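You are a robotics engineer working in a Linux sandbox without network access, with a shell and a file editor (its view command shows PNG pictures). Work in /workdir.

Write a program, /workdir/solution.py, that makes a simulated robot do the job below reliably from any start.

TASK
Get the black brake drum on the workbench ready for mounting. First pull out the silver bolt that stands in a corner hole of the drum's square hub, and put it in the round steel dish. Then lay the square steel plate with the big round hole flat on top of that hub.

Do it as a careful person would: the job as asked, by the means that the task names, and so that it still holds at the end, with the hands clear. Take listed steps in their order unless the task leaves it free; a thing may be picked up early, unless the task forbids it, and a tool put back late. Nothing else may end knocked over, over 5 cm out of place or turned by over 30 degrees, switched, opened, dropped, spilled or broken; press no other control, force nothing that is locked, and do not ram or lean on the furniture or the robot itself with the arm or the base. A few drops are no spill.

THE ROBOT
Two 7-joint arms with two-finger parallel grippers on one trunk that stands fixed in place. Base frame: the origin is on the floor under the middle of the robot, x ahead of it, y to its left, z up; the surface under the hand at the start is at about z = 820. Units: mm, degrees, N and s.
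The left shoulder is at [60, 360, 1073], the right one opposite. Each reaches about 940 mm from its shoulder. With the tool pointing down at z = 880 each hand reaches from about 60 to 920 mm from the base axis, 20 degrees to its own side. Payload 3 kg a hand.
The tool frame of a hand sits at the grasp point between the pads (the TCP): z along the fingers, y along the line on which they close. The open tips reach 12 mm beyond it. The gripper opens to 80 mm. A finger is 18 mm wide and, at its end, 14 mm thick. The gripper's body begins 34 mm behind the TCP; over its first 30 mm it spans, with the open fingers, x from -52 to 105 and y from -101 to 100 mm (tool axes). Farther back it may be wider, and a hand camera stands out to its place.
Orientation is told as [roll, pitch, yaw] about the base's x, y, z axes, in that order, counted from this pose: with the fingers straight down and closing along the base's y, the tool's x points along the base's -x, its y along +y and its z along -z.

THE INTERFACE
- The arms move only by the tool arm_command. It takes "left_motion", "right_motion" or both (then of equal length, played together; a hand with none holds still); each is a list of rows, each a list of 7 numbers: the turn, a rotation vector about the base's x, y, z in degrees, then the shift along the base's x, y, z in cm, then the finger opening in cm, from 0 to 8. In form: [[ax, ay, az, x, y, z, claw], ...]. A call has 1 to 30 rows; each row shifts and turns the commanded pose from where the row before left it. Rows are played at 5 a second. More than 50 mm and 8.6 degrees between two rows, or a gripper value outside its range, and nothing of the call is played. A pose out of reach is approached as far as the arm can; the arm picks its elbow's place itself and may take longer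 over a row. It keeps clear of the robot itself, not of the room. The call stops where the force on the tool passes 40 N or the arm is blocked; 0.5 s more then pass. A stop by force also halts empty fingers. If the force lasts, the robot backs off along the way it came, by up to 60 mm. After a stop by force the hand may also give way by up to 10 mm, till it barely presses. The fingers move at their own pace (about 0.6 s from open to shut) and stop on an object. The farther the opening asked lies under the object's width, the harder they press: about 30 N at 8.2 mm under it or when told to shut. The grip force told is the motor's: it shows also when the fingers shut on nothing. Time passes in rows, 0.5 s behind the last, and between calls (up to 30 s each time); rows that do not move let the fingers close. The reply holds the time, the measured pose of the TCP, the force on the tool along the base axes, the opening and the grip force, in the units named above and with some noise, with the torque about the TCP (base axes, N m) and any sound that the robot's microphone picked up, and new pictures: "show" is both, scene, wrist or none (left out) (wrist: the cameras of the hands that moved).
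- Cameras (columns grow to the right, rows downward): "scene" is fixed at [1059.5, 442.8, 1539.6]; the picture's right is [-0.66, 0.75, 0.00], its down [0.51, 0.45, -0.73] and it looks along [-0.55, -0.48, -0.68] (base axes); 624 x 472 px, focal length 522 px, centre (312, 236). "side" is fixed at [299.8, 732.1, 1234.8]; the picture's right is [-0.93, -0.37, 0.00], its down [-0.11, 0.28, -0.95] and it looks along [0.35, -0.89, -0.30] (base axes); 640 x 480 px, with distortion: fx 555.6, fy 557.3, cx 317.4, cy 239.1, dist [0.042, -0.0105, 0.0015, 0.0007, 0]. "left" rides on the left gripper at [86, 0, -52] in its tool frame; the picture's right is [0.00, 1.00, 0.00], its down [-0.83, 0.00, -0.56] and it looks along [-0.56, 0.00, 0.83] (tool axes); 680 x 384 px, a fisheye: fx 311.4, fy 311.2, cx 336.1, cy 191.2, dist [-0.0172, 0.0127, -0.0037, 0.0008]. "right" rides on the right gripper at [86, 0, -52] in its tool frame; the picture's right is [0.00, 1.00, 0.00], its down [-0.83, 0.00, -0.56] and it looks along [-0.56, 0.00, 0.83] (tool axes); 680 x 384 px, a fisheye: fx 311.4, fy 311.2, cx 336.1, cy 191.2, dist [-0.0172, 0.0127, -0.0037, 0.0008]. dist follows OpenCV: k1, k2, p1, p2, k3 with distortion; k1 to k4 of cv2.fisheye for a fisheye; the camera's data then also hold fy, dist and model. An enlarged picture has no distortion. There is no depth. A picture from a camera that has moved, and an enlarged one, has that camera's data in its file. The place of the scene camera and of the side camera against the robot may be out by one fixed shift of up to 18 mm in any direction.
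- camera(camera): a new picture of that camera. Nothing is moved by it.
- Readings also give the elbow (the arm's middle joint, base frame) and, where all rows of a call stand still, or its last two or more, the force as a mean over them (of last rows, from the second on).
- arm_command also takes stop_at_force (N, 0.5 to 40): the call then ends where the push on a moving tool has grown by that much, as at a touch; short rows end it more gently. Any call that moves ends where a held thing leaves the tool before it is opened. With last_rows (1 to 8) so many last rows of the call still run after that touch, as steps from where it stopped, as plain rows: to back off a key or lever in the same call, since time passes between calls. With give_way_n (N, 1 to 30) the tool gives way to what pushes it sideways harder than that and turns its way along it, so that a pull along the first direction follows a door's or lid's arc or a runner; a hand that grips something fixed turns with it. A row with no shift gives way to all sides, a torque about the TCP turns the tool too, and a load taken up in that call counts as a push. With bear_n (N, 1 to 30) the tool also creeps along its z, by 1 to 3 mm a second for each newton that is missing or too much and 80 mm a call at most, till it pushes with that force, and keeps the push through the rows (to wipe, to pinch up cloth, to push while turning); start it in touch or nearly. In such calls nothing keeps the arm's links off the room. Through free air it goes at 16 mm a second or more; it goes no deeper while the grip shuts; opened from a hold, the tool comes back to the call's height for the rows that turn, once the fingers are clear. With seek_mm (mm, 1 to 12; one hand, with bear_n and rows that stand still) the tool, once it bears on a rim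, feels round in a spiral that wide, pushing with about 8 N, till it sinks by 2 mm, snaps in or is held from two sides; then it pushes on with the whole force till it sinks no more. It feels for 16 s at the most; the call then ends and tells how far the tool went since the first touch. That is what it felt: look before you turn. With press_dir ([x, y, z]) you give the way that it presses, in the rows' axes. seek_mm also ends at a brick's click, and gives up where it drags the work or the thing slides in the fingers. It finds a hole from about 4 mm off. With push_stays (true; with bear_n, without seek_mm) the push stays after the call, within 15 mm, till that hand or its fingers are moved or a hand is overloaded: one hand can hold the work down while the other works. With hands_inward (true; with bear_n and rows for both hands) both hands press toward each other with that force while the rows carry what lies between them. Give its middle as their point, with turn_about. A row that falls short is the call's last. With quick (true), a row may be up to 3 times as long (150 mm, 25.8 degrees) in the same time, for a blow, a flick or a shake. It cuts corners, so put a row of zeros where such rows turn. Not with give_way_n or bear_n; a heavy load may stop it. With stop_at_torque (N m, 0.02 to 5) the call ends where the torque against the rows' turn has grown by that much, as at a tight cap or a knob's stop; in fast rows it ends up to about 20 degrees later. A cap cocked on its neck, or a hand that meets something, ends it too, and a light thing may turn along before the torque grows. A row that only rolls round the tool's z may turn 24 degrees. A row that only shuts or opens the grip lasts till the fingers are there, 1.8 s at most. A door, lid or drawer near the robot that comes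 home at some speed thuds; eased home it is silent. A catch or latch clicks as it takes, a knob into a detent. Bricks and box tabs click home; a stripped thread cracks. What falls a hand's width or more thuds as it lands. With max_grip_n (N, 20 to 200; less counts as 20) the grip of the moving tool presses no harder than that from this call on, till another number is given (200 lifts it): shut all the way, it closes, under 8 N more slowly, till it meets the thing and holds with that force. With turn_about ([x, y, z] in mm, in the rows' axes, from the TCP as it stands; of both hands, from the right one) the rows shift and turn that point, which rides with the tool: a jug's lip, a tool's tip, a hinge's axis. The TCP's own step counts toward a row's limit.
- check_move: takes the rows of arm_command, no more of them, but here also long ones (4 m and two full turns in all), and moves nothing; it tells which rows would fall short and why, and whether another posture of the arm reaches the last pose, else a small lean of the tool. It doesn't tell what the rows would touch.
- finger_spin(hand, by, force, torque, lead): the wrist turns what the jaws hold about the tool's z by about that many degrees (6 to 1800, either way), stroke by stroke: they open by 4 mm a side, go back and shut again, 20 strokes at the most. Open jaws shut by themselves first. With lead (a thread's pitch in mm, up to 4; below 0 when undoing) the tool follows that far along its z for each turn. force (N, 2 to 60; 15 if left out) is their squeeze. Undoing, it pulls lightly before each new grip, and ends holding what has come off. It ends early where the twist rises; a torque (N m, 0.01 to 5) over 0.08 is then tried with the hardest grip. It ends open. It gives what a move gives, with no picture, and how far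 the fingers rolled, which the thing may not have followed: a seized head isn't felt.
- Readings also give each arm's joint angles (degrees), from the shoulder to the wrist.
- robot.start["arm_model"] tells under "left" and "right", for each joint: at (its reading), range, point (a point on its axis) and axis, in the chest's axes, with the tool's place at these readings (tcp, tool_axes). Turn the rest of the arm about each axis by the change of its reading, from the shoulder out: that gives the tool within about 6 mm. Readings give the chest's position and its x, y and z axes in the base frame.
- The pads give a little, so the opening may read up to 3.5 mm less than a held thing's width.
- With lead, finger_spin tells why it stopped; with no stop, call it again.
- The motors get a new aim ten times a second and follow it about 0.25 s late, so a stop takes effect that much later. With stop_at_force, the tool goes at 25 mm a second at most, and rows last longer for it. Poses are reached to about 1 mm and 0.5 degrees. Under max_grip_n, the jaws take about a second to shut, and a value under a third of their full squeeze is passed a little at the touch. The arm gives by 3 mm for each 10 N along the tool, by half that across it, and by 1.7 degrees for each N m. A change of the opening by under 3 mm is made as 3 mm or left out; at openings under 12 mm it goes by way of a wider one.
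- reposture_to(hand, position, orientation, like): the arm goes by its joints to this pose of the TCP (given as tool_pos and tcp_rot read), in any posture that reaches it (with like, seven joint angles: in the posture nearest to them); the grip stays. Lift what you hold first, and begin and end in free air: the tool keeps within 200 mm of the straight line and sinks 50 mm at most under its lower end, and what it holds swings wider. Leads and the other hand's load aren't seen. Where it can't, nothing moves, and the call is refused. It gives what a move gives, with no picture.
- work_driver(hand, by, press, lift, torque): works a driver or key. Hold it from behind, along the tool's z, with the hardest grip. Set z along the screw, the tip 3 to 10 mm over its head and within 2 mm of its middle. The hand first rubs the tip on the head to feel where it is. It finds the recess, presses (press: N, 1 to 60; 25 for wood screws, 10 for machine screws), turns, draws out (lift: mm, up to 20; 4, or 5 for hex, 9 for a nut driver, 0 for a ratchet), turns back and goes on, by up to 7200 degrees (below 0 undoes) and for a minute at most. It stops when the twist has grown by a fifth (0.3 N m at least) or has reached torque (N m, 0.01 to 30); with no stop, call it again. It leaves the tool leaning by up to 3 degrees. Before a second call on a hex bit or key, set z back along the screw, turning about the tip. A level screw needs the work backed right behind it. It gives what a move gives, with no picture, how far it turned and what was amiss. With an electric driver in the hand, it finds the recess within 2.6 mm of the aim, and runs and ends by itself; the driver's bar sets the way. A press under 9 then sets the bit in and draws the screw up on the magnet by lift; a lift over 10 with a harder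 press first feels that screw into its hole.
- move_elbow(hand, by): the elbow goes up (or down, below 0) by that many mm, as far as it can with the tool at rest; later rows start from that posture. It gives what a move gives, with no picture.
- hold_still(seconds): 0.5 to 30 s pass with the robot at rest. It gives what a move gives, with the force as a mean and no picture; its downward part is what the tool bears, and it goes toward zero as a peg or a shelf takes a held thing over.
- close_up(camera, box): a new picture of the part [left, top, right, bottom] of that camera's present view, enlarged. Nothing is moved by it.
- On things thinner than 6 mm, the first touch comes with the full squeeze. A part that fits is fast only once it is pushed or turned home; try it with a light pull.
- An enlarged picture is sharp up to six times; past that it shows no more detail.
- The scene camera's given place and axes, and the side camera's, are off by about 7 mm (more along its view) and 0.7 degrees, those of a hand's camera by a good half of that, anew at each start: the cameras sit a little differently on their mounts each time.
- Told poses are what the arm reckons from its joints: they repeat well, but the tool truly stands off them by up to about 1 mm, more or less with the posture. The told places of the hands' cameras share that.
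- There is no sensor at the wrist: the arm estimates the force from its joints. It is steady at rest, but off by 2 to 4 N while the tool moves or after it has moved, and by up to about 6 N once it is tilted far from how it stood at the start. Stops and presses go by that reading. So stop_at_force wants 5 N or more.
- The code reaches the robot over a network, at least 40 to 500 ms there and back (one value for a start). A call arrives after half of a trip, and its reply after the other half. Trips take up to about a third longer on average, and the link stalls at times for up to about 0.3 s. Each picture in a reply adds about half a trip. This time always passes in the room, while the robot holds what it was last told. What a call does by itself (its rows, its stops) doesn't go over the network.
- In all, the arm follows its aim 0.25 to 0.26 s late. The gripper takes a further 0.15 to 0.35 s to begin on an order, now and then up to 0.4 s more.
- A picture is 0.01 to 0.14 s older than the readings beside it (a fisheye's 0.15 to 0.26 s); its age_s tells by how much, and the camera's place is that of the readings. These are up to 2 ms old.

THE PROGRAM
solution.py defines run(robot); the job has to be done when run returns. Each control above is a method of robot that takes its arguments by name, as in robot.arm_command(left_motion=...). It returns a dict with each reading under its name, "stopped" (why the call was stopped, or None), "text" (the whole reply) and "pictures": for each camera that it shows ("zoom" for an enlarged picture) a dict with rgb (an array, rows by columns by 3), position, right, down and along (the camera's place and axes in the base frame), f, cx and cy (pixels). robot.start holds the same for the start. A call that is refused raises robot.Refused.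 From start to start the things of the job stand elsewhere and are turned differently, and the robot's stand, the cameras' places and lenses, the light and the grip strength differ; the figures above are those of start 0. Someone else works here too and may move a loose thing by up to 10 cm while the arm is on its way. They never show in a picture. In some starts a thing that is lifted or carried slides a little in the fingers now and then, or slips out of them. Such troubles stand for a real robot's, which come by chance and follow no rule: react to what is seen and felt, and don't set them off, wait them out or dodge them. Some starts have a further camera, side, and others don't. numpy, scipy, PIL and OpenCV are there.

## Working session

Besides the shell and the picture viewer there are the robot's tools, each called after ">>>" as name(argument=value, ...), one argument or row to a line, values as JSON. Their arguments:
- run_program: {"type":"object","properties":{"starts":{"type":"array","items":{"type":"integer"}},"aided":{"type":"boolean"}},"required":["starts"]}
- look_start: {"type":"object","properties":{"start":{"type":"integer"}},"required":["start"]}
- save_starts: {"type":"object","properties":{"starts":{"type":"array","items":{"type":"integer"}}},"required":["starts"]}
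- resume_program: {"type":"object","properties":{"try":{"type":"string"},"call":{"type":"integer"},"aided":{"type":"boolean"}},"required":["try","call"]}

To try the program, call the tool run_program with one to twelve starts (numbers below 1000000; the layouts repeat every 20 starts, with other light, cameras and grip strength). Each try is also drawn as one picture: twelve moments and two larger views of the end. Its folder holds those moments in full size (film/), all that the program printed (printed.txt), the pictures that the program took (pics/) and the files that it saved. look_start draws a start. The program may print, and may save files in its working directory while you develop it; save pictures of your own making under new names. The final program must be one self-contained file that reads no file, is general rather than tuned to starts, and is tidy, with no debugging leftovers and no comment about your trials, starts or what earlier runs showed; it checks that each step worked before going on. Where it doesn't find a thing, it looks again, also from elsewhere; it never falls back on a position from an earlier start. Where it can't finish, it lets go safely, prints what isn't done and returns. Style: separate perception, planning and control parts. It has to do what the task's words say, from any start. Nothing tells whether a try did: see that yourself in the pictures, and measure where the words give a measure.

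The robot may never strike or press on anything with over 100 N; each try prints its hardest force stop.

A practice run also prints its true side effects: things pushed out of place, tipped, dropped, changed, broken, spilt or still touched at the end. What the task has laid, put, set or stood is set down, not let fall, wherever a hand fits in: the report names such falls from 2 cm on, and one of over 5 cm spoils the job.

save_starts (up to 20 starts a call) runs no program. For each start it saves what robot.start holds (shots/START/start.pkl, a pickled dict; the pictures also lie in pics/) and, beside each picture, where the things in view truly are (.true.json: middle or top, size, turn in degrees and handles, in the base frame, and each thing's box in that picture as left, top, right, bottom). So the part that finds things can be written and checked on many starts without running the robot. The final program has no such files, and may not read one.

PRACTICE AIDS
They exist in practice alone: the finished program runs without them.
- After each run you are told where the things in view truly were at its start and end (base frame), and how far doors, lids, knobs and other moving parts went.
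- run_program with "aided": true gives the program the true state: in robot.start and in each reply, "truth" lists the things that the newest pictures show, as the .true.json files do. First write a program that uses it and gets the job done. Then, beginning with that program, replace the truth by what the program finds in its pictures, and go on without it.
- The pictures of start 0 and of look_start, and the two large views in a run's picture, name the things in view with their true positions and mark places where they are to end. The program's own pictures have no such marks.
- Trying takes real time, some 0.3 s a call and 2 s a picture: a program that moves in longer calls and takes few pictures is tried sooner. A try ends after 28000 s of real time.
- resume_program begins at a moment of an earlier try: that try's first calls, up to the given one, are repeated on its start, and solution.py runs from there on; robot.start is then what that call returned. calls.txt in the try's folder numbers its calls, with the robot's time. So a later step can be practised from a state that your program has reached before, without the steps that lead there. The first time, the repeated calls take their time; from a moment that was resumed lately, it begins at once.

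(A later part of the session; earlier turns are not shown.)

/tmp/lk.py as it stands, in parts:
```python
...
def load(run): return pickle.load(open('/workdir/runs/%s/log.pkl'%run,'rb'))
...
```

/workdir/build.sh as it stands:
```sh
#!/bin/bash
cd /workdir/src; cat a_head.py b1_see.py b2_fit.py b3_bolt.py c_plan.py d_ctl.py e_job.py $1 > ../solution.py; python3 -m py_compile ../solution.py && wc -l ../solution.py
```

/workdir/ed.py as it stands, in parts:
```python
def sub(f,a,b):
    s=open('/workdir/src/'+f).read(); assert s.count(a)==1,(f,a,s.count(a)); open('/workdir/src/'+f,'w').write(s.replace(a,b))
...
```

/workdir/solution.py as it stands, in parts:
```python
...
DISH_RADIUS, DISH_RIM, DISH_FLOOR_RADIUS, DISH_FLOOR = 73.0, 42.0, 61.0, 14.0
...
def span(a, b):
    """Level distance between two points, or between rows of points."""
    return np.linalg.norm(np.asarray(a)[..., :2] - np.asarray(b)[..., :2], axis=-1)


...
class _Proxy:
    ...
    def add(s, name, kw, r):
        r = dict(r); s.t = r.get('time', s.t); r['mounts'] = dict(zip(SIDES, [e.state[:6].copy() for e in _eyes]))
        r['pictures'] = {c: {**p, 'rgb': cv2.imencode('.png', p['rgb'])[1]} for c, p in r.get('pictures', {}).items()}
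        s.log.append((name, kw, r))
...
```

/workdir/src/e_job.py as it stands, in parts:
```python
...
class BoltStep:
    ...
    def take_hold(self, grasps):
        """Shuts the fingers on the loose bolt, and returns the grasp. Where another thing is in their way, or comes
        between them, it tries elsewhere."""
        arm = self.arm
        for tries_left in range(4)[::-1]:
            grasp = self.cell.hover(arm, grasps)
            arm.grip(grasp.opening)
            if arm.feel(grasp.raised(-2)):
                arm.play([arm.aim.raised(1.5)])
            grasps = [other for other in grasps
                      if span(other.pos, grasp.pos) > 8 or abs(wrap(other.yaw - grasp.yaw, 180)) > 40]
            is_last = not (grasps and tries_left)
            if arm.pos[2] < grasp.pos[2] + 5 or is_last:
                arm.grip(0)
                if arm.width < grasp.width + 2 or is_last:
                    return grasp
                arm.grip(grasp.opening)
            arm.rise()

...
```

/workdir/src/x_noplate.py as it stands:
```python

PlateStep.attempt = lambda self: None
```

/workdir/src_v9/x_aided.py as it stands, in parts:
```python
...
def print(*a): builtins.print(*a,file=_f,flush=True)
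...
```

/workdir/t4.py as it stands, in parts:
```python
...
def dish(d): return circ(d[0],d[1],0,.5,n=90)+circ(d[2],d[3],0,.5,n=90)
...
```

>>> run_program(
  starts=[5,7,9,12,14,15,16,17,18,19],
  aided=true,
)

```text
start 5: the program ran to its end; ended at 152 s after 77 calls; force stops 0; side effects: none; picture: runs/073_start5/film.png
truly, at the start (base frame, mm): silver flange bolt middle [711.0, -111.0, 939.0], turned -138.0 degrees; steel parts dish middle [532.0, 21.0, 841.0], turned 123.0 degrees; steel setting plate middle [842.0, 377.0, 825.0], turned 160.0 degrees; right brake drum middle [759.0, -116.0, 888.0], turned -137.0 degrees; washer middle [520.0, -17.0, 835.0], turned 118.0 degrees; nut middle [544.0, 51.0, 838.0], turned 158.0 degrees; washer middle [495.0, 35.0, 835.0], turned 118.0 degrees; nut middle [521.0, 16.0, 838.0], turned -172.0 degrees; nut middle [561.0, 9.0, 838.0], turned 128.0 degrees
truly, at the end (base frame, mm): silver flange bolt middle [523.0, 61.0, 842.0], turned 136.0 degrees; steel parts dish middle [532.0, 21.0, 841.0], turned 123.0 degrees; steel setting plate middle [842.0, 377.0, 825.0], turned 160.0 degrees; right brake drum middle [759.0, -116.0, 888.0], turned -137.0 degrees
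[74 139s] insp v4 r296 s0.74 l80 err 1 tr 295

start 7: the program ran to its end; ended at 142 s after 77 calls; force stops 0; side effects: none; picture: runs/073_start7/film.png
truly, at the start (base frame, mm): silver flange bolt middle [773.0, -121.0, 939.0], turned 134.0 degrees; steel parts dish middle [406.0, -182.0, 841.0], turned 83.0 degrees; steel setting plate middle [632.0, 107.0, 825.0], turned 38.0 degrees; right brake drum middle [770.0, -170.0, 888.0], turned 135.0 degrees; nut middle [420.0, -211.0, 838.0], turned 88.0 degrees; nut middle [435.0, -168.0, 838.0], turned 118.0 degrees; nut middle [394.0, -180.0, 838.0], turned 148.0 degrees; washer middle [373.0, -204.0, 835.0], turned 78.0 degrees; washer middle [387.0, -148.0, 835.0], turned 78.0 degrees; crumpled paper ball middle [671.0, -532.0, 846.0], turned -135.0 degrees
truly, at the end (base frame, mm): silver flange bolt middle [430.0, -147.0, 842.0], turned -51.0 degrees; steel parts dish middle [406.0, -182.0, 841.0], turned 83.0 degrees; steel setting plate middle [632.0, 107.0, 825.0], turned 38.0 degrees; right brake drum middle [770.0, -170.0, 888.0], turned 135.0 degrees
[74 130s] insp v4 r341 s0.66 l80 err 1 tr 341

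start 9: the program ran to its end; ended at 133 s after 74 calls; force stops 0; side effects: none; picture: runs/073_start9/film.png
truly, at the start (base frame, mm): silver flange bolt middle [662.0, -101.0, 939.0], turned -152.0 degrees; steel parts dish middle [357.0, -103.0, 841.0], turned -92.0 degrees; steel setting plate middle [336.0, 136.0, 825.0], turned 94.0 degrees; right brake drum middle [708.0, -118.0, 888.0], turned -152.0 degrees; sponge middle [560.0, 180.0, 836.0]; yellow flange bolt middle [612.0, 315.0, 840.0], turned 21.0 degrees; yellow flange bolt middle [600.0, 350.0, 840.0], turned -16.0 degrees; crumpled paper ball middle [801.0, -352.0, 846.0], turned -90.0 degrees; yellow flange bolt middle [612.0, 385.0, 840.0], turned -53.0 degrees; washer middle [388.0, -79.0, 835.0], turned -97.0 degrees; yellow flange bolt middle [600.0, 420.0, 840.0], turned -90.0 degrees; nut middle [340.0, -76.0, 838.0], turned -87.0 degrees; nut middle [369.0, -104.0, 838.0], turned -27.0 degrees; washer middle [379.0, -136.0, 835.0], turned -97.0 degrees
truly, at the end (base frame, mm): silver flange bolt middle [310.0, -109.0, 842.0], turned -25.0 degrees; steel parts dish middle [357.0, -103.0, 841.0], turned -92.0 degrees; steel setting plate middle [336.0, 136.0, 825.0], turned 94.0 degrees; right brake drum middle [708.0, -118.0, 888.0], turned -152.0 degrees
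[71 121s] insp v4 r401 s0.61 l90 err 2 tr 399

start 12: the program ran to its end; ended at 130 s after 74 calls; force stops 0; side effects: none; picture: runs/073_start12/film.png
truly, at the start (base frame, mm): silver flange bolt middle [697.0, -85.0, 939.0], turned -166.0 degrees; steel parts dish middle [451.0, -344.0, 841.0], turned 99.0 degrees; steel setting plate middle [559.0, 365.0, 825.0], turned 43.0 degrees; right brake drum middle [738.0, -113.0, 888.0], turned -166.0 degrees; sponge middle [710.0, 230.0, 836.0]; nut middle [475.0, -322.0, 838.0], turned 134.0 degrees; yellow flange bolt middle [762.0, 365.0, 840.0], turned 21.0 degrees; nut middle [473.0, -368.0, 838.0], turned 104.0 degrees; nut middle [439.0, -345.0, 838.0], turned 164.0 degrees; yellow flange bolt middle [750.0, 400.0, 840.0], turned -16.0 degrees; washer middle [423.0, -316.0, 835.0], turned 94.0 degrees; washer middle [425.0, -374.0, 835.0], turned 94.0 degrees; yellow flange bolt middle [762.0, 435.0, 840.0], turned -53.0 degrees; yellow flange bolt middle [750.0, 470.0, 840.0], turned -90.0 degrees
truly, at the end (base frame, mm): silver flange bolt middle [478.0, -348.0, 842.0], turned -111.0 degrees; steel parts dish middle [451.0, -344.0, 841.0], turned 99.0 degrees; steel setting plate middle [559.0, 365.0, 825.0], turned 43.0 degrees; right brake drum middle [738.0, -113.0, 888.0], turned -166.0 degrees; washer middle [425.0, -374.0, 835.0], turned 94.0 degrees; nut middle [439.0, -345.0, 838.0], turned 164.0 degrees; nut middle [473.0, -368.0, 838.0], turned 104.0 degrees; washer middle [423.0, -316.0, 835.0], turned 94.0 degrees; nut middle [474.0, -322.0, 838.0], turned 134.0 degrees
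[71 120s] insp v4 r350 s0.62 l80 err 1 tr 350

start 14: the program ran to its end; ended at 126 s after 75 calls; force stops 1, the hardest at 40 N; side effects: none; picture: runs/073_start14/film.png
truly, at the start (base frame, mm): silver flange bolt middle [654.0, -207.0, 939.0], turned -43.0 degrees; steel parts dish middle [414.0, 1.0, 841.0], turned 123.0 degrees; steel setting plate middle [868.0, 416.0, 825.0], turned 122.0 degrees; right brake drum middle [655.0, -158.0, 888.0], turned -43.0 degrees; sponge middle [877.0, 85.0, 836.0]; nut middle [426.0, 30.0, 838.0], turned 158.0 degrees; nut middle [443.0, -12.0, 838.0], turned 128.0 degrees
truly, at the end (base frame, mm): silver flange bolt middle [433.0, 11.0, 842.0], turned -66.0 degrees; steel parts dish middle [414.0, 1.0, 841.0], turned 123.0 degrees; steel setting plate middle [868.0, 416.0, 825.0], turned 122.0 degrees; right brake drum middle [655.0, -158.0, 888.0], turned -43.0 degrees
[72 114s] insp v4 r280 s0.63 l90 err 3 tr 279

start 15: the program ran to its end; ended at 266 s after 156 calls; force stops 1, the hardest at 40 N; side effects: none; picture: runs/073_start15/film.png
truly, at the start (base frame, mm): silver flange bolt middle [741.0, -143.0, 939.0], turned -131.0 degrees; steel parts dish middle [401.0, -35.0, 841.0], turned 2.0 degrees; steel setting plate middle [918.0, 337.0, 825.0], turned -152.0 degrees; right brake drum middle [791.0, -143.0, 888.0], turned -131.0 degrees; nut middle [420.0, -61.0, 838.0], turned 37.0 degrees; nut middle [375.0, -53.0, 838.0], turned 7.0 degrees; nut middle [402.0, -23.0, 838.0], turned 67.0 degrees; washer middle [432.0, -10.0, 835.0], turned -3.0 degrees; washer middle [374.0, -5.0, 835.0], turned -3.0 degrees; crumpled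 paper ball middle [671.0, -461.0, 846.0], turned -135.0 degrees
truly, at the end (base frame, mm): silver flange bolt middle [405.0, 2.0, 842.0], turned -107.0 degrees; steel parts dish middle [401.0, -35.0, 841.0], turned 2.0 degrees; steel setting plate middle [918.0, 337.0, 825.0], turned -152.0 degrees; right brake drum middle [790.0, -143.0, 888.0], turned -131.0 degrees
[49 87s] Trouble: the right arm was stopped (stopped in row 5 (right hand): the held thing left the tool).
[107 170s] insp v9 r43 s0.54 l80 err 3 tr 43
[115 198s] hold exp 10 [7.8]
[154 258s] insp v9 r412 s0.48 l80 err 1 tr 412

start 16: the program ran to its end; ended at 143 s after 78 calls; force stops 0; side effects: none; picture: runs/073_start16/film.png
truly, at the start (base frame, mm): silver flange bolt middle [651.0, -97.0, 939.0], turned -124.0 degrees; steel parts dish middle [591.0, -362.0, 841.0], turned -111.0 degrees; steel setting plate middle [818.0, 323.0, 825.0], turned -132.0 degrees; right brake drum middle [699.0, -91.0, 888.0], turned -124.0 degrees; nut middle [584.0, -331.0, 838.0], turned -106.0 degrees; nut middle [560.0, -369.0, 838.0], turned -76.0 degrees; nut middle [602.0, -367.0, 838.0], turned -46.0 degrees; washer middle [629.0, -349.0, 835.0], turned -116.0 degrees; washer middle [601.0, -400.0, 835.0], turned -116.0 degrees
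truly, at the end (base frame, mm): silver flange bolt middle [568.0, -348.0, 842.0], turned 65.0 degrees; steel parts dish middle [591.0, -362.0, 841.0], turned -111.0 degrees; steel setting plate middle [818.0, 323.0, 825.0], turned -132.0 degrees; right brake drum middle [699.0, -91.0, 888.0], turned -124.0 degrees
[75 133s] insp v4 r289 s0.62 l80 err 2 tr 288

start 17: the program ran to its end; ended at 369 s after 219 calls; force stops 1, the hardest at 40 N; side effects: none; picture: runs/073_start17/film.png
truly, at the start (base frame, mm): silver flange bolt middle [526.0, 434.0, 939.0], turned 99.0 degrees; steel parts dish middle [444.0, 72.0, 841.0], turned -44.0 degrees; steel setting plate middle [333.0, 736.0, 825.0], turned -166.0 degrees; right brake drum middle [495.0, 396.0, 888.0], turned 99.0 degrees; washer middle [483.0, 66.0, 835.0], turned -49.0 degrees; sponge middle [560.0, 630.0, 836.0]; nut middle [453.0, 80.0, 838.0], turned 21.0 degrees; nut middle [438.0, 40.0, 838.0], turned -9.0 degrees; washer middle [447.0, 111.0, 835.0], turned -49.0 degrees; nut middle [413.0, 78.0, 838.0], turned -39.0 degrees; crumpled paper ball middle [801.0, 98.0, 846.0], turned -90.0 degrees; yellow flange bolt middle [612.0, 765.0, 840.0], turned 21.0 degrees
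truly, at the end (base frame, mm): silver flange bolt middle [430.0, 65.0, 842.0], turned -49.0 degrees; steel parts dish middle [444.0, 72.0, 841.0], turned -44.0 degrees; steel setting plate middle [333.0, 736.0, 825.0], turned -166.0 degrees; right brake drum middle [496.0, 397.0, 888.0], turned 96.0 degrees
[54 95s] Trouble: the left arm was stopped (stopped in row 14 (left hand): the held thing left the tool).
[101 169s] insp v4 r139 s0.68 l80 err 2 tr 140
[126 212s] slid left [17 37  0.] -> [18 38  0.] yaw -0
[138 231s] insp v4 r180 s0.79 l80 err 1 tr 181
[166 278s] hold exp 43 [41.0]
[193 323s] insp v4 r378 s0.62 l80 err 2 tr 378
[217 365s] slid left [-18 -38   0.] -> [-17 -37   0.] yaw -2

start 18: the program ran to its end; ended at 157 s after 74 calls; force stops 0; side effects: none; picture: runs/073_start18/film.png
truly, at the start (base frame, mm): silver flange bolt middle [810.0, -191.0, 939.0], turned 163.0 degrees; steel parts dish middle [489.0, 60.0, 841.0], turned 29.0 degrees; steel setting plate middle [835.0, 247.0, 825.0], turned 113.0 degrees; right brake drum middle [830.0, -236.0, 888.0], turned 163.0 degrees; washer middle [506.0, 96.0, 835.0], turned 24.0 degrees; nut middle [484.0, 71.0, 838.0], turned 94.0 degrees; washer middle [452.0, 75.0, 835.0], turned 24.0 degrees; nut middle [517.0, 45.0, 838.0], turned 64.0 degrees; crumpled paper ball middle [671.0, -461.0, 846.0], turned -135.0 degrees; nut middle [474.0, 32.0, 838.0], turned 34.0 degrees
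truly, at the end (base frame, mm): silver flange bolt middle [513.0, 62.0, 842.0], turned -85.0 degrees; steel parts dish middle [489.0, 60.0, 841.0], turned 29.0 degrees; steel setting plate middle [835.0, 247.0, 825.0], turned 113.0 degrees; right brake drum middle [830.0, -236.0, 888.0], turned 163.0 degrees
[71 143s] insp v4 r435 s0.63 l80 err 2 tr 436

start 19: the program ran to its end; ended at 139 s after 74 calls; force stops 0; side effects: none; picture: runs/073_start19/film.png
truly, at the start (base frame, mm): silver flange bolt middle [672.0, -53.0, 939.0], turned -135.0 degrees; steel parts dish middle [429.0, -114.0, 841.0], turned 108.0 degrees; steel setting plate middle [929.0, 341.0, 825.0], turned -153.0 degrees; right brake drum middle [721.0, -56.0, 888.0], turned -135.0 degrees; nut middle [454.0, -134.0, 838.0], turned 113.0 degrees; nut middle [449.0, -89.0, 838.0], turned 143.0 degrees; nut middle [418.0, -116.0, 838.0], turned 173.0 degrees; washer middle [408.0, -147.0, 835.0], turned 103.0 degrees; crumpled paper ball middle [671.0, -461.0, 846.0], turned -135.0 degrees
truly, at the end (base frame, mm): silver flange bolt middle [472.0, -127.0, 842.0], turned 2.0 degrees; steel parts dish middle [429.0, -114.0, 841.0], turned 108.0 degrees; steel setting plate middle [929.0, 341.0, 825.0], turned -153.0 degrees; right brake drum middle [721.0, -56.0, 888.0], turned -135.0 degrees
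[71 127s] insp v4 r258 s0.70 l80 err 1 tr 258
```

```bash
cd /workdir && python3 /tmp/aloft.py 073; ./build.sh "x_trace.py x_over.py x_noplate.py x_dev.py"
```

```text
073 8 aloft s, over-dish s, path mm, over-dish mm, top fall [ 17.5   4.6 443.9 112.4 111.7]
2232 ../solution.py
```

>>> run_program(
  starts=[3,7,9,13,15,18],
  aided=true,
)

```text
start 3: the program ran to its end; ended at 877 s after 462 calls; force stops 1, the hardest at 40 N; side effects: none; picture: runs/074_start3/film.png
truly, at the start (base frame, mm): silver flange bolt middle [725.0, 99.0, 939.0], turned 41.0 degrees; steel parts dish middle [610.0, -292.0, 841.0], turned 102.0 degrees; steel setting plate middle [892.0, 365.0, 825.0], turned -91.0 degrees; right brake drum middle [676.0, 105.0, 888.0], turned 41.0 degrees; nut middle [633.0, -269.0, 838.0], turned 137.0 degrees; nut middle [598.0, -293.0, 838.0], turned 167.0 degrees; washer middle [581.0, -265.0, 835.0], turned 97.0 degrees; nut middle [633.0, -314.0, 838.0], turned 107.0 degrees; washer middle [586.0, -323.0, 835.0], turned 97.0 degrees; crumpled paper ball middle [742.0, -461.0, 846.0], turned -135.0 degrees
truly, at the end (base frame, mm): silver flange bolt middle [636.0, -247.0, 842.0], turned -128.0 degrees; steel parts dish middle [611.0, -292.0, 841.0], turned 102.0 degrees; steel setting plate middle [892.0, 365.0, 825.0], turned -91.0 degrees; right brake drum middle [678.0, 113.0, 888.0], turned 36.0 degrees
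[31 54s] slides 3 3
[59 118s] slid left [95 92  0.] -> [94 89  0.] yaw -3
[62 125s] Trouble: the right arm has no way to where it is needed.
[144 295s] slid left [-93 -90   0.] -> [-90 -87   0.] yaw 0
[168 339s] slid left [-4 -3  0.] -> [-3 -0  0.] yaw 0
[168 339s] Trouble: placed, drum off by 3.
[213 421s] insp v4 r77 s0.35 l90 err 107 tr 109
[268 510s] insp v9 r99 s0.35 l80 err 104 tr 109
[325 604s] hidden (array([730., -12., 828.]), 'r 131')
[351 661s] slid left [-3 51  0.] -> [-4 50  0.] yaw -2
[363 681s] insp v4 r156 s0.77 l80 err 1 tr 157
[390 734s] hold exp 11 [7.5]
[435 814s] insp v9 r407 s0.55 l80 err 3 tr 406
[460 872s] slid left [  4 -50   0.] -> [  6 -44   0.] yaw -0

start 7: the program ran to its end; ended at 160 s after 102 calls; force stops 0; side effects: none; picture: runs/074_start7/film.png
truly, at the start (base frame, mm): silver flange bolt middle [773.0, -121.0, 939.0], turned 134.0 degrees; steel parts dish middle [406.0, -182.0, 841.0], turned 83.0 degrees; steel setting plate middle [632.0, 107.0, 825.0], turned 38.0 degrees; right brake drum middle [770.0, -170.0, 888.0], turned 135.0 degrees; nut middle [420.0, -211.0, 838.0], turned 88.0 degrees; nut middle [435.0, -168.0, 838.0], turned 118.0 degrees; nut middle [394.0, -180.0, 838.0], turned 148.0 degrees; washer middle [373.0, -204.0, 835.0], turned 78.0 degrees; washer middle [387.0, -148.0, 835.0], turned 78.0 degrees; crumpled paper ball middle [671.0, -532.0, 846.0], turned -135.0 degrees
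truly, at the end (base frame, mm): silver flange bolt middle [555.0, -170.0, 828.0], turned 140.0 degrees; steel parts dish middle [406.0, -182.0, 841.0], turned 83.0 degrees; steel setting plate middle [632.0, 107.0, 825.0], turned 38.0 degrees; right brake drum middle [770.0, -170.0, 888.0], turned 135.0 degrees
[31 44s] slides 12 6
[39 56s] Trouble: the right arm has no way to where it is needed.
[87 136s] Trouble: the right arm has no way to where it is needed.
[89 139s] Trouble: the right arm has no way to where it is needed.
[90 140s] Trouble: the right arm has no way to where it is needed.
[91 141s] Trouble: the right arm has no way to where it is needed.
[92 142s] Trouble: the right arm has no way to where it is needed.
[93 143s] Trouble: the right arm has no way to where it is needed.
[100 156s] Not done: the bolt is not in the dish.
[100 156s] Not done: the plate does not lie flat on the hub.

start 9: the program ran to its end; ended at 710 s after 402 calls; force stops 0; side effects: none; picture: runs/074_start9/film.png
truly, at the start (base frame, mm): silver flange bolt middle [662.0, -101.0, 939.0], turned -152.0 degrees; steel parts dish middle [357.0, -103.0, 841.0], turned -92.0 degrees; steel setting plate middle [336.0, 136.0, 825.0], turned 94.0 degrees; right brake drum middle [708.0, -118.0, 888.0], turned -152.0 degrees; sponge middle [560.0, 180.0, 836.0]; yellow flange bolt middle [612.0, 315.0, 840.0], turned 21.0 degrees; yellow flange bolt middle [600.0, 350.0, 840.0], turned -16.0 degrees; crumpled paper ball middle [801.0, -352.0, 846.0], turned -90.0 degrees; yellow flange bolt middle [612.0, 385.0, 840.0], turned -53.0 degrees; washer middle [388.0, -79.0, 835.0], turned -97.0 degrees; yellow flange bolt middle [600.0, 420.0,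 840.0], turned -90.0 degrees; nut middle [340.0, -76.0, 838.0], turned -87.0 degrees; nut middle [369.0, -104.0, 838.0], turned -27.0 degrees; washer middle [379.0, -136.0, 835.0], turned -97.0 degrees
truly, at the end (base frame, mm): silver flange bolt middle [326.0, -95.0, 842.0], turned 39.0 degrees; steel parts dish middle [357.0, -103.0, 841.0], turned -92.0 degrees; steel setting plate middle [336.0, 136.0, 825.0], turned 94.0 degrees; right brake drum middle [706.0, -121.0, 888.0], turned -152.0 degrees
[31 45s] slides 15 10
[57 97s] slid right [91 20  0.] -> [90 20  0.] yaw -0
[108 203s] slid right [-90 -20   0.] -> [-89 -19   0.] yaw 0
[108 203s] Trouble: placed, drum off by 1.
[164 282s] insp v9 r126 s0.35 l110 err 10 tr 118
[228 395s] hidden (array([609., -45., 828.]), 'r 122')
[253 446s] slid right [68  5  0.] -> [71  5  0.] yaw -0
[265 462s] insp v4 r177 s0.63 l80 err 1 tr 177
[293 513s] hold exp 10 [7.6]
[295 516s] Trouble: the right arm was stopped (stopped in row 5 (right hand): the held thing left the tool).
[338 577s] insp v4 r192 s0.66 l80 err 1 tr 192
[338 577s] hidden (array([673., -89., 828.]), 'r 109')
[348 605s] hold exp 10 [8.0]
[375 652s] insp v4 r454 s0.63 l80 err 1 tr 454
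[400 705s] slid right [-71  -6   0.] -> [-74 -10   0.] yaw 1

start 13: the program ran to its end; ended at 604 s after 346 calls; force stops 0; side effects: none; picture: runs/074_start13/film.png
truly, at the start (base frame, mm): silver flange bolt middle [555.0, 7.0, 939.0], turned -123.0 degrees; steel parts dish middle [567.0, -311.0, 841.0], turned 35.0 degrees; steel setting plate middle [758.0, 256.0, 825.0], turned 90.0 degrees; right brake drum middle [604.0, 14.0, 888.0], turned -123.0 degrees; washer middle [580.0, -274.0, 835.0], turned 30.0 degrees; nut middle [561.0, -301.0, 838.0], turned 100.0 degrees; nut middle [597.0, -323.0, 838.0], turned 70.0 degrees; washer middle [529.0, -301.0, 835.0], turned 30.0 degrees; nut middle [555.0, -341.0, 838.0], turned 40.0 degrees; crumpled paper ball middle [706.0, -497.0, 846.0], turned -135.0 degrees
truly, at the end (base frame, mm): silver flange bolt middle [577.0, -337.0, 842.0], turned 176.0 degrees; steel parts dish middle [567.0, -311.0, 841.0], turned 35.0 degrees; steel setting plate middle [758.0, 256.0, 825.0], turned 90.0 degrees; right brake drum middle [601.0, 12.0, 888.0], turned -118.0 degrees
[31 46s] slides 14 8
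[56 96s] slid right [60 69  0.] -> [60 67  0.] yaw -4
[107 197s] slid right [-60 -67   0.] -> [-59 -66   0.] yaw 2
[107 197s] Trouble: placed, drum off by 2.
[163 277s] insp v9 r130 s0.38 l170 err 16 tr 120
[214 365s] insp v4 r95 s0.34 l80 err 101 tr 120
[227 388s] hidden (array([ 601., -114.,  828.]), 'r 129')
[252 439s] slid right [53 42  0.] -> [56 42  0.] yaw 2
[264 454s] insp v4 r174 s0.77 l80 err 1 tr 174
[292 506s] hold exp 10 [7.8]
[319 549s] insp v4 r403 s0.71 l80 err 1 tr 403
[344 599s] slid right [-56 -42   0.] -> [-60 -46   0.] yaw 4

start 15: the program ran to its end; ended at 1086 s after 631 calls; force stops 2, the hardest at 40 N; side effects: none; picture: runs/074_start15/film.png
truly, at the start (base frame, mm): silver flange bolt middle [741.0, -143.0, 939.0], turned -131.0 degrees; steel parts dish middle [401.0, -35.0, 841.0], turned 2.0 degrees; steel setting plate middle [918.0, 337.0, 825.0], turned -152.0 degrees; right brake drum middle [791.0, -143.0, 888.0], turned -131.0 degrees; nut middle [420.0, -61.0, 838.0], turned 37.0 degrees; nut middle [375.0, -53.0, 838.0], turned 7.0 degrees; nut middle [402.0, -23.0, 838.0], turned 67.0 degrees; washer middle [432.0, -10.0, 835.0], turned -3.0 degrees; washer middle [374.0, -5.0, 835.0], turned -3.0 degrees; crumpled paper ball middle [671.0, -461.0, 846.0], turned -135.0 degrees
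truly, at the end (base frame, mm): silver flange bolt middle [402.0, 2.0, 843.0], turned 152.0 degrees; steel parts dish middle [401.0, -35.0, 841.0], turned 2.0 degrees; steel setting plate middle [918.0, 337.0, 825.0], turned -152.0 degrees; right brake drum middle [792.0, -151.0, 888.0], turned -133.0 degrees
[31 47s] slides 5 5
[57 102s] slid right [  77 -114    0.] -> [  76 -104    0.] yaw 5
[76 141s] Trouble: the bolt has slipped out.
[134 224s] insp v9 r48 s0.51 l0 err 1 tr 49
[184 324s] slid right [-76 103   0.] -> [-73  98   0.] yaw -6
[208 367s] slid right [-3  6  0.] -> [-1  0  0.] yaw -0
[232 410s] slid right [-2  5  0.] -> [0 0 0.] yaw -0
[232 410s] Trouble: placed, drum off by 5.
[288 489s] insp v9 r69 s0.41 l80 err 133 tr 114
[300 506s] insp v4 r124 s0.37 l170 err 19 tr 114
[367 613s] hidden (array([ 668., -153.,  828.]), 'r 125')
[392 670s] slid right [ 36 -87   0.] -> [ 38 -79   0.] yaw 1
[404 686s] insp v4 r163 s0.72 l90 err 1 tr 163
[431 736s] hold exp 10 [7.8]
[433 740s] Trouble: the right arm was stopped (stopped in row 6 (right hand): the held thing left the tool).
[476 804s] insp v4 r195 s0.73 l80 err 1 tr 195
[476 804s] hidden None
[495 846s] hold exp 43 [37.6, 41.6]
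[500 856s] Trouble: the right arm was stopped (stopped in row 18 (right hand): the held thing left the tool).
[543 918s] insp v4 r279 s0.61 l90 err 2 tr 279
[543 918s] hidden None
[562 955s] hold exp 10 [15.8, 8.0]
[604 1026s] insp v9 r485 s0.50 l90 err 1 tr 486
[629 1080s] slid right [-38  79   0.] -> [-39  76   0.] yaw -0

start 18: the program ran to its end; ended at 1464 s after 718 calls; force stops 3, the hardest at 40 N; side effects: none; picture: runs/074_start18/film.png
truly, at the start (base frame, mm): silver flange bolt middle [810.0, -191.0, 939.0], turned 163.0 degrees; steel parts dish middle [489.0, 60.0, 841.0], turned 29.0 degrees; steel setting plate middle [835.0, 247.0, 825.0], turned 113.0 degrees; right brake drum middle [830.0, -236.0, 888.0], turned 163.0 degrees; washer middle [506.0, 96.0, 835.0], turned 24.0 degrees; nut middle [484.0, 71.0, 838.0], turned 94.0 degrees; washer middle [452.0, 75.0, 835.0], turned 24.0 degrees; nut middle [517.0, 45.0, 838.0], turned 64.0 degrees; crumpled paper ball middle [671.0, -461.0, 846.0], turned -135.0 degrees; nut middle [474.0, 32.0, 838.0], turned 34.0 degrees
truly, at the end (base frame, mm): silver flange bolt middle [503.0, 31.0, 842.0], turned 27.0 degrees; steel parts dish middle [489.0, 60.0, 841.0], turned 29.0 degrees; steel setting plate middle [835.0, 247.0, 825.0], turned 113.0 degrees; right brake drum middle [832.0, -243.0, 888.0], turned 169.0 degrees
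[31 56s] slides 9 4
[57 120s] slid right [ -96 -100    0.] -> [-97 -95   0.] yaw 3
[80 178s] Trouble: the right arm was stopped (stopped in row 13 (right hand): the held thing left the tool).
[123 257s] insp v4 r196 s0.65 l80 err 1 tr 196
[123 257s] hidden (array([ 819., -228.,  828.]), 'r 134')
[132 286s] hold exp 21 [19.6]
[173 387s] slid right [97 95  0.] -> [52 48  0.] yaw -5
[197 438s] slid right [46 48  0.] -> [49 43  0.] yaw 2
[221 487s] slid right [-3  5  0.] -> [-3  3  0.] yaw 0
[221 487s] Trouble: placed, drum off by 2.
[345 710s] insp v9 r70 s0.38 l80 err 118 tr 99
[345 710s] hidden (array([ 786., -141.,  828.]), 'r 107')
[372 774s] slid right [ 42 -60   0.] -> [ 43 -56   0.] yaw 1
[384 794s] insp v4 r168 s0.82 l90 err 1 tr 169
[411 850s] hold exp 43 [41.2]
[413 855s] Trouble: the right arm was stopped (stopped in row 6 (right hand): the held thing left the tool).
[456 930s] insp v4 r167 s0.76 l70 err 2 tr 168
[456 930s] hidden (array([ 831., -198.,  828.]), 'r 105')
[465 958s] hold exp 28 [20.0]
[470 971s] Trouble: the right arm was stopped (stopped in row 26 (right hand): the held thing left the tool).
[528 1070s] insp v9 r334 s0.62 l80 err 1 tr 334
[528 1070s] hidden None
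[546 1119s] hold exp 43 [23.6, 40.8]
[548 1124s] Trouble: the right arm was stopped (stopped in row 6 (right hand): the held thing left the tool).
[591 1199s] insp v4 r330 s0.62 l80 err 2 tr 332
[591 1199s] hidden None
[610 1245s] hold exp 21 [36.0, 8.0]
[614 1251s] Trouble: the right arm was stopped (stopped in row 2 (right hand): the held thing left the tool).
[657 1325s] insp v4 r347 s0.62 l80 err 1 tr 348
[657 1325s] hidden None
[665 1350s] hold exp 21 [19.2]
[690 1398s] insp v4 r492 s0.60 l80 err 2 tr 493
[716 1458s] slid right [-43  56   0.] -> [-41  51   0.] yaw 5
```

```bash
cd /workdir && python3 - <<'EOF'
import pickle,numpy as np
L=pickle.load(open('/workdir/runs/074_start7/log.pkl','rb'))
for i in list(range(33,41))+list(range(84,97)):
    n,kw,r=L[i]
    if isinstance(r,str): print(i,n,r[:100]); continue
    rows=kw.get('right_motion')
    print(i,n,r.get('right_tool_pos'),r.get('right_width'), np.round(np.sum(rows,0)[:6]) if rows else '', r['text'][:110].replace('\n',' ') if n=='check_move' else '')
EOF
```

```text
33 check_move None None [ 0.  0. 68. 23.  1. 13.] every row is in reach
34 arm_command [770.4, -170.1, 1051.5] 79.9 [ 0.  0. 68. 23.  1. 13.] 
35 camera None None  
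36 check_move None None [   0.    0. -110.   -0.   -0.    0.] every row is in reach
37 arm_command [770.4, -169.6, 1051.9] 79.9 [   0.    0. -110.   -0.   -0.    0.] 
38 camera None None  
39 arm_command [770.4, -169.6, 1051.9] 61.9 [0. 0. 0. 0. 0. 0.] 
40 arm_command [770.4, -169.6, 1051.9] 61.9 [0. 0. 0. 0. 0. 0.] 
84 arm_command [772.2, -119.9, 979.1] 15.3 [0. 0. 0. 0. 0. 0.] 
85 arm_command [771.5, -120.2, 981.2] 13.9 [-0. -0. 20. -0. -0.  0.] 
86 arm_command [771.2, -119.5, 994.1] 13.6 [0. 0. 0. 0. 0. 1.] 
87 arm_command [771.1, -119.8, 1033.8] 13.6 [0. 0. 0. 0. 0. 4.] 
88 arm_command [771.2, -119.8, 1033.7] 13.6 [0. 0. 0. 0. 0. 0.] 
89 arm_command [771.0, -120.0, 1088.3] 13.6 [0. 0. 0. 0. 0. 6.] 
90 arm_command [771.0, -120.0, 1088.3] 13.6 [0. 0. 0. 0. 0. 0.] 
91 arm_command [771.0, -120.0, 1088.3] 13.6 [0. 0. 0. 0. 0. 0.] 
92 arm_command [771.0, -120.0, 1088.3] 13.6 [0. 0. 0. 0. 0. 0.] 
93 arm_command [771.0, -120.0, 1088.3] 13.6 [0. 0. 0. 0. 0. 0.] 
94 arm_command [771.0, -120.0, 1088.3] 13.6 [0. 0. 0. 0. 0. 0.] 
95 check_move None None [  5.  19.  71. -29.  -9. -21.] every row is in reach
96 arm_command [482.7, -205.7, 929.1] 13.6 [  5.  18.  72. -29.  -9. -16.] 
```

```bash
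cd /workdir && python3 - <<'EOF'
from ed import sub
sub('e_job.py', '''        """Shuts the fingers on the loose bolt, and returns the grasp. Where another thing is in their way, or comes
        between them, it tries elsewhere."""''', '''        """Shuts the fingers on the loose bolt, and returns the grasp. Where something is in their way, or one of the
        things in the dish comes between them, it tries elsewhere."""''')
sub('e_job.py', "                if arm.width < grasp.width + 2 or is_last:\n", "                if arm.width < grasp.width + 2 or span(grasp.pos, self.world.dish.pos) > DISH_RADIUS or is_last:\n")
EOF
./build.sh; awk 'length>120' solution.py; grep -n "print(" solution.py; python3 - <<'EOF'
import ast,re,collections
s=open('/workdir/solution.py').read(); t=ast.parse(s)
names=collections.Counter(re.findall(r'[A-Za-z_]\w*',s))
d=set()
for n in ast.walk(t):
    if isinstance(n,(ast.FunctionDef,ast.ClassDef)): d.add(n.name)
    if isinstance(n,ast.Name) and isinstance(n.ctx,ast.Store): d.add(n.id)
    if isinstance(n,(ast.Import,ast.ImportFrom)): d|={(a.asname or a.name).split('.')[0] for a in n.names}
print('unused',[x for x in d if names[x]<2])
print(re.findall(r'open\(|pickle|truth|start \d|trial',s))
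EOF
sed -n 1,18p solution.py; rm -rf src_v10; cp -r src src_v10; cp solution.py v10_solution.py
```

```text
2118 ../solution.py
1726:            return print("The bolt lies in the dish, and is left there.")
2104:            print(f"Trouble: {trouble}.")
2114:        print(f"Not done: {step.goal}.")
2118:        print(f"The hands are not parked: {trouble}.")
unused ['__add__']
[]
"""Get the brake drum ready: move the silver bolt from its hub to the dish, then lay the plate on the hub.

The plate is wider than the jaws open, so it is carried by spreading both fingers inside its big hole.
Parts of this file: geometry, perception, planning, control, and the job that ties them together.
Lengths are in mm, angles in degrees and forces in N; places are in the base frame.
"""
import itertools
from dataclasses import dataclass, field, replace
from functools import cached_property, lru_cache

import cv2
import numpy as np
from scipy import fft, ndimage
from scipy.linalg import block_diag
from scipy.optimize import least_squares
from scipy.spatial.transform import Rotation

# ======================================================================================
```

>>> run_program(
  starts=[176,177,178,179,180,181,182,183,184,185,186,187],
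)

```text
start 176: the program ran to its end; ended at 230 s after 123 calls; force stops 1, the hardest at 40 N; side effects: none; picture: runs/075_start176/film.png
truly, at the start (base frame, mm): silver flange bolt middle [651.0, -97.0, 939.0], turned -124.0 degrees; steel parts dish middle [591.0, -362.0, 841.0], turned -111.0 degrees; steel setting plate middle [818.0, 323.0, 825.0], turned -132.0 degrees; right brake drum middle [699.0, -91.0, 888.0], turned -124.0 degrees; nut middle [584.0, -331.0, 838.0], turned -106.0 degrees; nut middle [560.0, -369.0, 838.0], turned -76.0 degrees; nut middle [602.0, -367.0, 838.0], turned -46.0 degrees; washer middle [629.0, -349.0, 835.0], turned -116.0 degrees; washer middle [601.0, -400.0, 835.0], turned -116.0 degrees
truly, at the end (base frame, mm): silver flange bolt middle [570.0, -346.0, 842.0], turned 36.0 degrees; steel parts dish middle [591.0, -362.0, 841.0], turned -111.0 degrees; steel setting plate middle [699.0, -90.0, 947.0], turned -119.0 degrees; right brake drum middle [699.0, -91.0, 888.0], turned -124.0 degrees

start 177: the program ran to its end; ended at 214 s after 122 calls; force stops 1, the hardest at 40 N; side effects: none; picture: runs/075_start177/film.png
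truly, at the start (base frame, mm): silver flange bolt middle [526.0, 434.0, 939.0], turned 99.0 degrees; steel parts dish middle [444.0, 72.0, 841.0], turned -44.0 degrees; steel setting plate middle [333.0, 736.0, 825.0], turned -166.0 degrees; right brake drum middle [495.0, 396.0, 888.0], turned 99.0 degrees; sponge middle [560.0, 630.0, 836.0]; nut middle [438.0, 40.0, 838.0], turned -9.0 degrees; nut middle [453.0, 80.0, 838.0], turned 21.0 degrees; washer middle [483.0, 66.0, 835.0], turned -49.0 degrees; nut middle [413.0, 78.0, 838.0], turned -39.0 degrees; washer middle [447.0, 111.0, 835.0], turned -49.0 degrees
truly, at the end (base frame, mm): silver flange bolt middle [401.0, 62.0, 842.0], turned 157.0 degrees; steel parts dish middle [444.0, 72.0, 841.0], turned -44.0 degrees; steel setting plate middle [494.0, 398.0, 947.0], turned 92.0 degrees; right brake drum middle [495.0, 396.0, 888.0], turned 99.0 degrees

start 178: the program ran to its end; ended at 295 s after 155 calls; force stops 0; side effects: none; picture: runs/075_start178/film.png
truly, at the start (base frame, mm): silver flange bolt middle [810.0, -192.0, 939.0], turned 163.0 degrees; steel parts dish middle [489.0, 60.0, 841.0], turned 28.0 degrees; steel setting plate middle [835.0, 247.0, 825.0], turned 113.0 degrees; right brake drum middle [830.0, -236.0, 888.0], turned 163.0 degrees; crumpled paper ball middle [671.0, -461.0, 846.0], turned -135.0 degrees
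truly, at the end (base frame, mm): silver flange bolt middle [463.0, 100.0, 842.0], turned -119.0 degrees; steel parts dish middle [489.0, 60.0, 841.0], turned 29.0 degrees; steel setting plate middle [831.0, -236.0, 947.0], turned 167.0 degrees; right brake drum middle [830.0, -236.0, 888.0], turned 163.0 degrees

start 179: the program ran to its end; ended at 261 s after 147 calls; force stops 0; side effects: none; picture: runs/075_start179/film.png
truly, at the start (base frame, mm): silver flange bolt middle [672.0, -53.0, 939.0], turned -135.0 degrees; steel parts dish middle [429.0, -114.0, 841.0], turned 108.0 degrees; steel setting plate middle [929.0, 341.0, 825.0], turned -153.0 degrees; right brake drum middle [721.0, -56.0, 888.0], turned -135.0 degrees; nut middle [454.0, -134.0, 838.0], turned 113.0 degrees; washer middle [408.0, -147.0, 835.0], turned 103.0 degrees; nut middle [418.0, -116.0, 838.0], turned 173.0 degrees; nut middle [449.0, -89.0, 838.0], turned 143.0 degrees; washer middle [397.0, -90.0, 835.0], turned 103.0 degrees; crumpled paper ball middle [671.0, -461.0, 846.0], turned -135.0 degrees
truly, at the end (base frame, mm): silver flange bolt middle [440.0, -78.0, 842.0], turned -24.0 degrees; steel parts dish middle [429.0, -114.0, 841.0], turned 108.0 degrees; steel setting plate middle [722.0, -55.0, 947.0], turned -135.0 degrees; right brake drum middle [721.0, -56.0, 888.0], turned -135.0 degrees

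start 180: the program ran to its end; ended at 260 s after 158 calls; force stops 1, the hardest at 40 N; side effects: none; picture: runs/075_start180/film.png
truly, at the start (base frame, mm): silver flange bolt middle [743.0, 17.0, 939.0], turned -135.0 degrees; steel parts dish middle [587.0, -179.0, 841.0], turned -91.0 degrees; steel setting plate middle [706.0, 215.0, 825.0], turned -34.0 degrees; right brake drum middle [792.0, 14.0, 888.0], turned -135.0 degrees; washer middle [610.0, -212.0, 835.0], turned -96.0 degrees; nut middle [599.0, -181.0, 838.0], turned -26.0 degrees; nut middle [560.0, -197.0, 838.0], turned -56.0 degrees; washer middle [618.0, -154.0, 835.0], turned -96.0 degrees; nut middle [570.0, -153.0, 838.0], turned -86.0 degrees; crumpled paper ball middle [742.0, -391.0, 846.0], turned -135.0 degrees
truly, at the end (base frame, mm): silver flange bolt middle [561.0, -176.0, 842.0], turned 50.0 degrees; steel parts dish middle [587.0, -179.0, 841.0], turned -91.0 degrees; steel setting plate middle [792.0, 16.0, 947.0], turned -144.0 degrees; right brake drum middle [792.0, 14.0, 888.0], turned -135.0 degrees
Trouble: the plate is not seen in its place.

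start 181: the program ran to its end; ended at 327 s after 163 calls; force stops 0; side effects: none; picture: runs/075_start181/film.png
truly, at the start (base frame, mm): silver flange bolt middle [750.0, -296.0, 939.0], turned 159.0 degrees; steel parts dish middle [438.0, -69.0, 841.0], turned 86.0 degrees; steel setting plate middle [697.0, 173.0, 825.0], turned -58.0 degrees; right brake drum middle [767.0, -342.0, 888.0], turned 159.0 degrees; sponge middle [877.0, 14.0, 836.0]; nut middle [454.0, -97.0, 838.0], turned 91.0 degrees; nut middle [466.0, -53.0, 838.0], turned 121.0 degrees; washer middle [406.0, -93.0, 835.0], turned 81.0 degrees; nut middle [427.0, -67.0, 838.0], turned 151.0 degrees; washer middle [417.0, -36.0, 835.0], turned 81.0 degrees; yellow flange bolt middle [1009.0, 73.0, 840.0], turned -24.0 degrees
truly, at the end (base frame, mm): silver flange bolt middle [477.0, -96.0, 842.0], turned -71.0 degrees; steel parts dish middle [438.0, -69.0, 841.0], turned 86.0 degrees; steel setting plate middle [768.0, -342.0, 947.0], turned -20.0 degrees; right brake drum middle [767.0, -341.0, 888.0], turned 159.0 degrees
Trouble: the plate is not seen in its place.

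start 182: the program ran to its end; ended at 188 s after 121 calls; force stops 1, the hardest at 40 N; side effects: none; picture: runs/075_start182/film.png
truly, at the start (base frame, mm): silver flange bolt middle [708.0, -89.0, 939.0], turned -135.0 degrees; steel parts dish middle [504.0, -182.0, 841.0], turned -162.0 degrees; steel setting plate middle [663.0, 197.0, 825.0], turned 66.0 degrees; right brake drum middle [757.0, -92.0, 888.0], turned -135.0 degrees; nut middle [507.0, -193.0, 838.0], turned -97.0 degrees; washer middle [538.0, -203.0, 835.0], turned -167.0 degrees; nut middle [524.0, -157.0, 838.0], turned -157.0 degrees; washer middle [481.0, -214.0, 835.0], turned -167.0 degrees; nut middle [479.0, -162.0, 838.0], turned -127.0 degrees
truly, at the end (base frame, mm): silver flange bolt middle [489.0, -136.0, 842.0], turned -92.0 degrees; steel parts dish middle [504.0, -179.0, 841.0], turned -162.0 degrees; steel setting plate middle [756.0, -92.0, 947.0], turned 48.0 degrees; right brake drum middle [757.0, -92.0, 888.0], turned -135.0 degrees

start 183: the program ran to its end; ended at 445 s after 244 calls; force stops 0; side effects: none; picture: runs/075_start183/film.png
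truly, at the start (base frame, mm): silver flange bolt middle [725.0, 99.0, 939.0], turned 41.0 degrees; steel parts dish middle [610.0, -292.0, 841.0], turned 102.0 degrees; steel setting plate middle [892.0, 365.0, 825.0], turned -91.0 degrees; right brake drum middle [676.0, 105.0, 888.0], turned 41.0 degrees; washer middle [581.0, -265.0, 835.0], turned 97.0 degrees; nut middle [633.0, -269.0, 838.0], turned 137.0 degrees; nut middle [598.0, -293.0, 838.0], turned 167.0 degrees; nut middle [633.0, -314.0, 838.0], turned 107.0 degrees; washer middle [586.0, -323.0, 835.0], turned 97.0 degrees
truly, at the end (base frame, mm): silver flange bolt middle [616.0, -249.0, 842.0], turned -87.0 degrees; steel parts dish middle [610.0, -292.0, 841.0], turned 102.0 degrees; steel setting plate middle [677.0, 104.0, 947.0], turned -138.0 degrees; right brake drum middle [677.0, 105.0, 888.0], turned 42.0 degrees
Trouble: the bolt has slipped out.
Trouble: the fingers did not get into the plate's hole.

start 184: the program ran to its end; ended at 321 s after 148 calls; force stops 0; side effects: none; picture: runs/075_start184/film.png
truly, at the start (base frame, mm): silver flange bolt middle [710.0, -153.0, 939.0], turned -50.0 degrees; steel parts dish middle [394.0, -18.0, 841.0], turned 133.0 degrees; steel setting plate middle [897.0, 306.0, 825.0], turned -118.0 degrees; right brake drum middle [718.0, -104.0, 888.0], turned -50.0 degrees; crumpled paper ball middle [706.0, -426.0, 846.0], turned -135.0 degrees; sponge middle [912.0, 120.0, 836.0]
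truly, at the end (base frame, mm): silver flange bolt middle [386.0, 25.0, 842.0], turned 112.0 degrees; steel parts dish middle [394.0, -18.0, 841.0], turned 133.0 degrees; steel setting plate middle [718.0, -105.0, 947.0], turned -50.0 degrees; right brake drum middle [718.0, -104.0, 888.0], turned -50.0 degrees

start 185: the program ran to its end; ended at 263 s after 143 calls; force stops 0; side effects: none; picture: runs/075_start185/film.png
truly, at the start (base frame, mm): silver flange bolt middle [711.0, -111.0, 939.0], turned -138.0 degrees; steel parts dish middle [532.0, 21.0, 841.0], turned 123.0 degrees; steel setting plate middle [842.0, 377.0, 825.0], turned 160.0 degrees; right brake drum middle [759.0, -116.0, 888.0], turned -137.0 degrees; nut middle [544.0, 51.0, 838.0], turned 158.0 degrees; crumpled paper ball middle [706.0, -426.0, 846.0], turned -135.0 degrees; nut middle [561.0, 9.0, 838.0], turned 128.0 degrees; washer middle [495.0, 35.0, 835.0], turned 118.0 degrees; washer middle [520.0, -17.0, 835.0], turned 118.0 degrees; nut middle [521.0, 16.0, 838.0], turned -172.0 degrees
truly, at the end (base frame, mm): silver flange bolt middle [512.0, 46.0, 842.0], turned -27.0 degrees; steel parts dish middle [532.0, 21.0, 841.0], turned 123.0 degrees; steel setting plate middle [760.0, -115.0, 947.0], turned -135.0 degrees; right brake drum middle [759.0, -116.0, 888.0], turned -137.0 degrees

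start 186: the program ran to its end; ended at 204 s after 124 calls; force stops 1, the hardest at 40 N; side effects: none; picture: runs/075_start186/film.png
truly, at the start (base frame, mm): silver flange bolt middle [669.0, 321.0, 939.0], turned 1.0 degrees; steel parts dish middle [552.0, 111.0, 841.0], turned -149.0 degrees; steel setting plate middle [367.0, 502.0, 825.0], turned 23.0 degrees; right brake drum middle [636.0, 357.0, 888.0], turned 1.0 degrees; washer middle [537.0, 74.0, 835.0], turned -154.0 degrees; nut middle [557.0, 100.0, 838.0], turned -84.0 degrees; nut middle [523.0, 124.0, 838.0], turned -114.0 degrees; nut middle [566.0, 140.0, 838.0], turned -144.0 degrees; washer middle [590.0, 98.0, 835.0], turned -154.0 degrees; sponge middle [560.0, 630.0, 836.0]
truly, at the end (base frame, mm): silver flange bolt middle [550.0, 156.0, 842.0], turned -90.0 degrees; steel parts dish middle [551.0, 112.0, 841.0], turned -149.0 degrees; steel setting plate middle [636.0, 357.0, 947.0], turned 1.0 degrees; right brake drum middle [636.0, 357.0, 888.0], turned 1.0 degrees

start 187: the program ran to its end; ended at 372 s after 208 calls; force stops 1, the hardest at 40 N; side effects: none; picture: runs/075_start187/film.png
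truly, at the start (base frame, mm): silver flange bolt middle [773.0, -121.0, 939.0], turned 134.0 degrees; steel parts dish middle [406.0, -182.0, 841.0], turned 83.0 degrees; steel setting plate middle [632.0, 108.0, 825.0], turned 38.0 degrees; right brake drum middle [770.0, -170.0, 888.0], turned 135.0 degrees; crumpled paper ball middle [671.0, -532.0, 846.0], turned -135.0 degrees; nut middle [420.0, -211.0, 838.0], turned 88.0 degrees; nut middle [435.0, -168.0, 838.0], turned 118.0 degrees; nut middle [394.0, -180.0, 838.0], turned 148.0 degrees; washer middle [373.0, -204.0, 835.0], turned 78.0 degrees; washer middle [387.0, -148.0, 835.0], turned 78.0 degrees
truly, at the end (base frame, mm): silver flange bolt middle [432.0, -189.0, 842.0], turned 61.0 degrees; steel parts dish middle [406.0, -182.0, 841.0], turned 83.0 degrees; steel setting plate middle [770.0, -170.0, 947.0], turned -45.0 degrees; right brake drum middle [770.0, -170.0, 888.0], turned 135.0 degrees
Trouble: the right arm was stopped (stopped in row 9 (right hand): the held thing left the tool; the commanded pose is now the measured one).
Trouble: the plate is not seen in its place.
```

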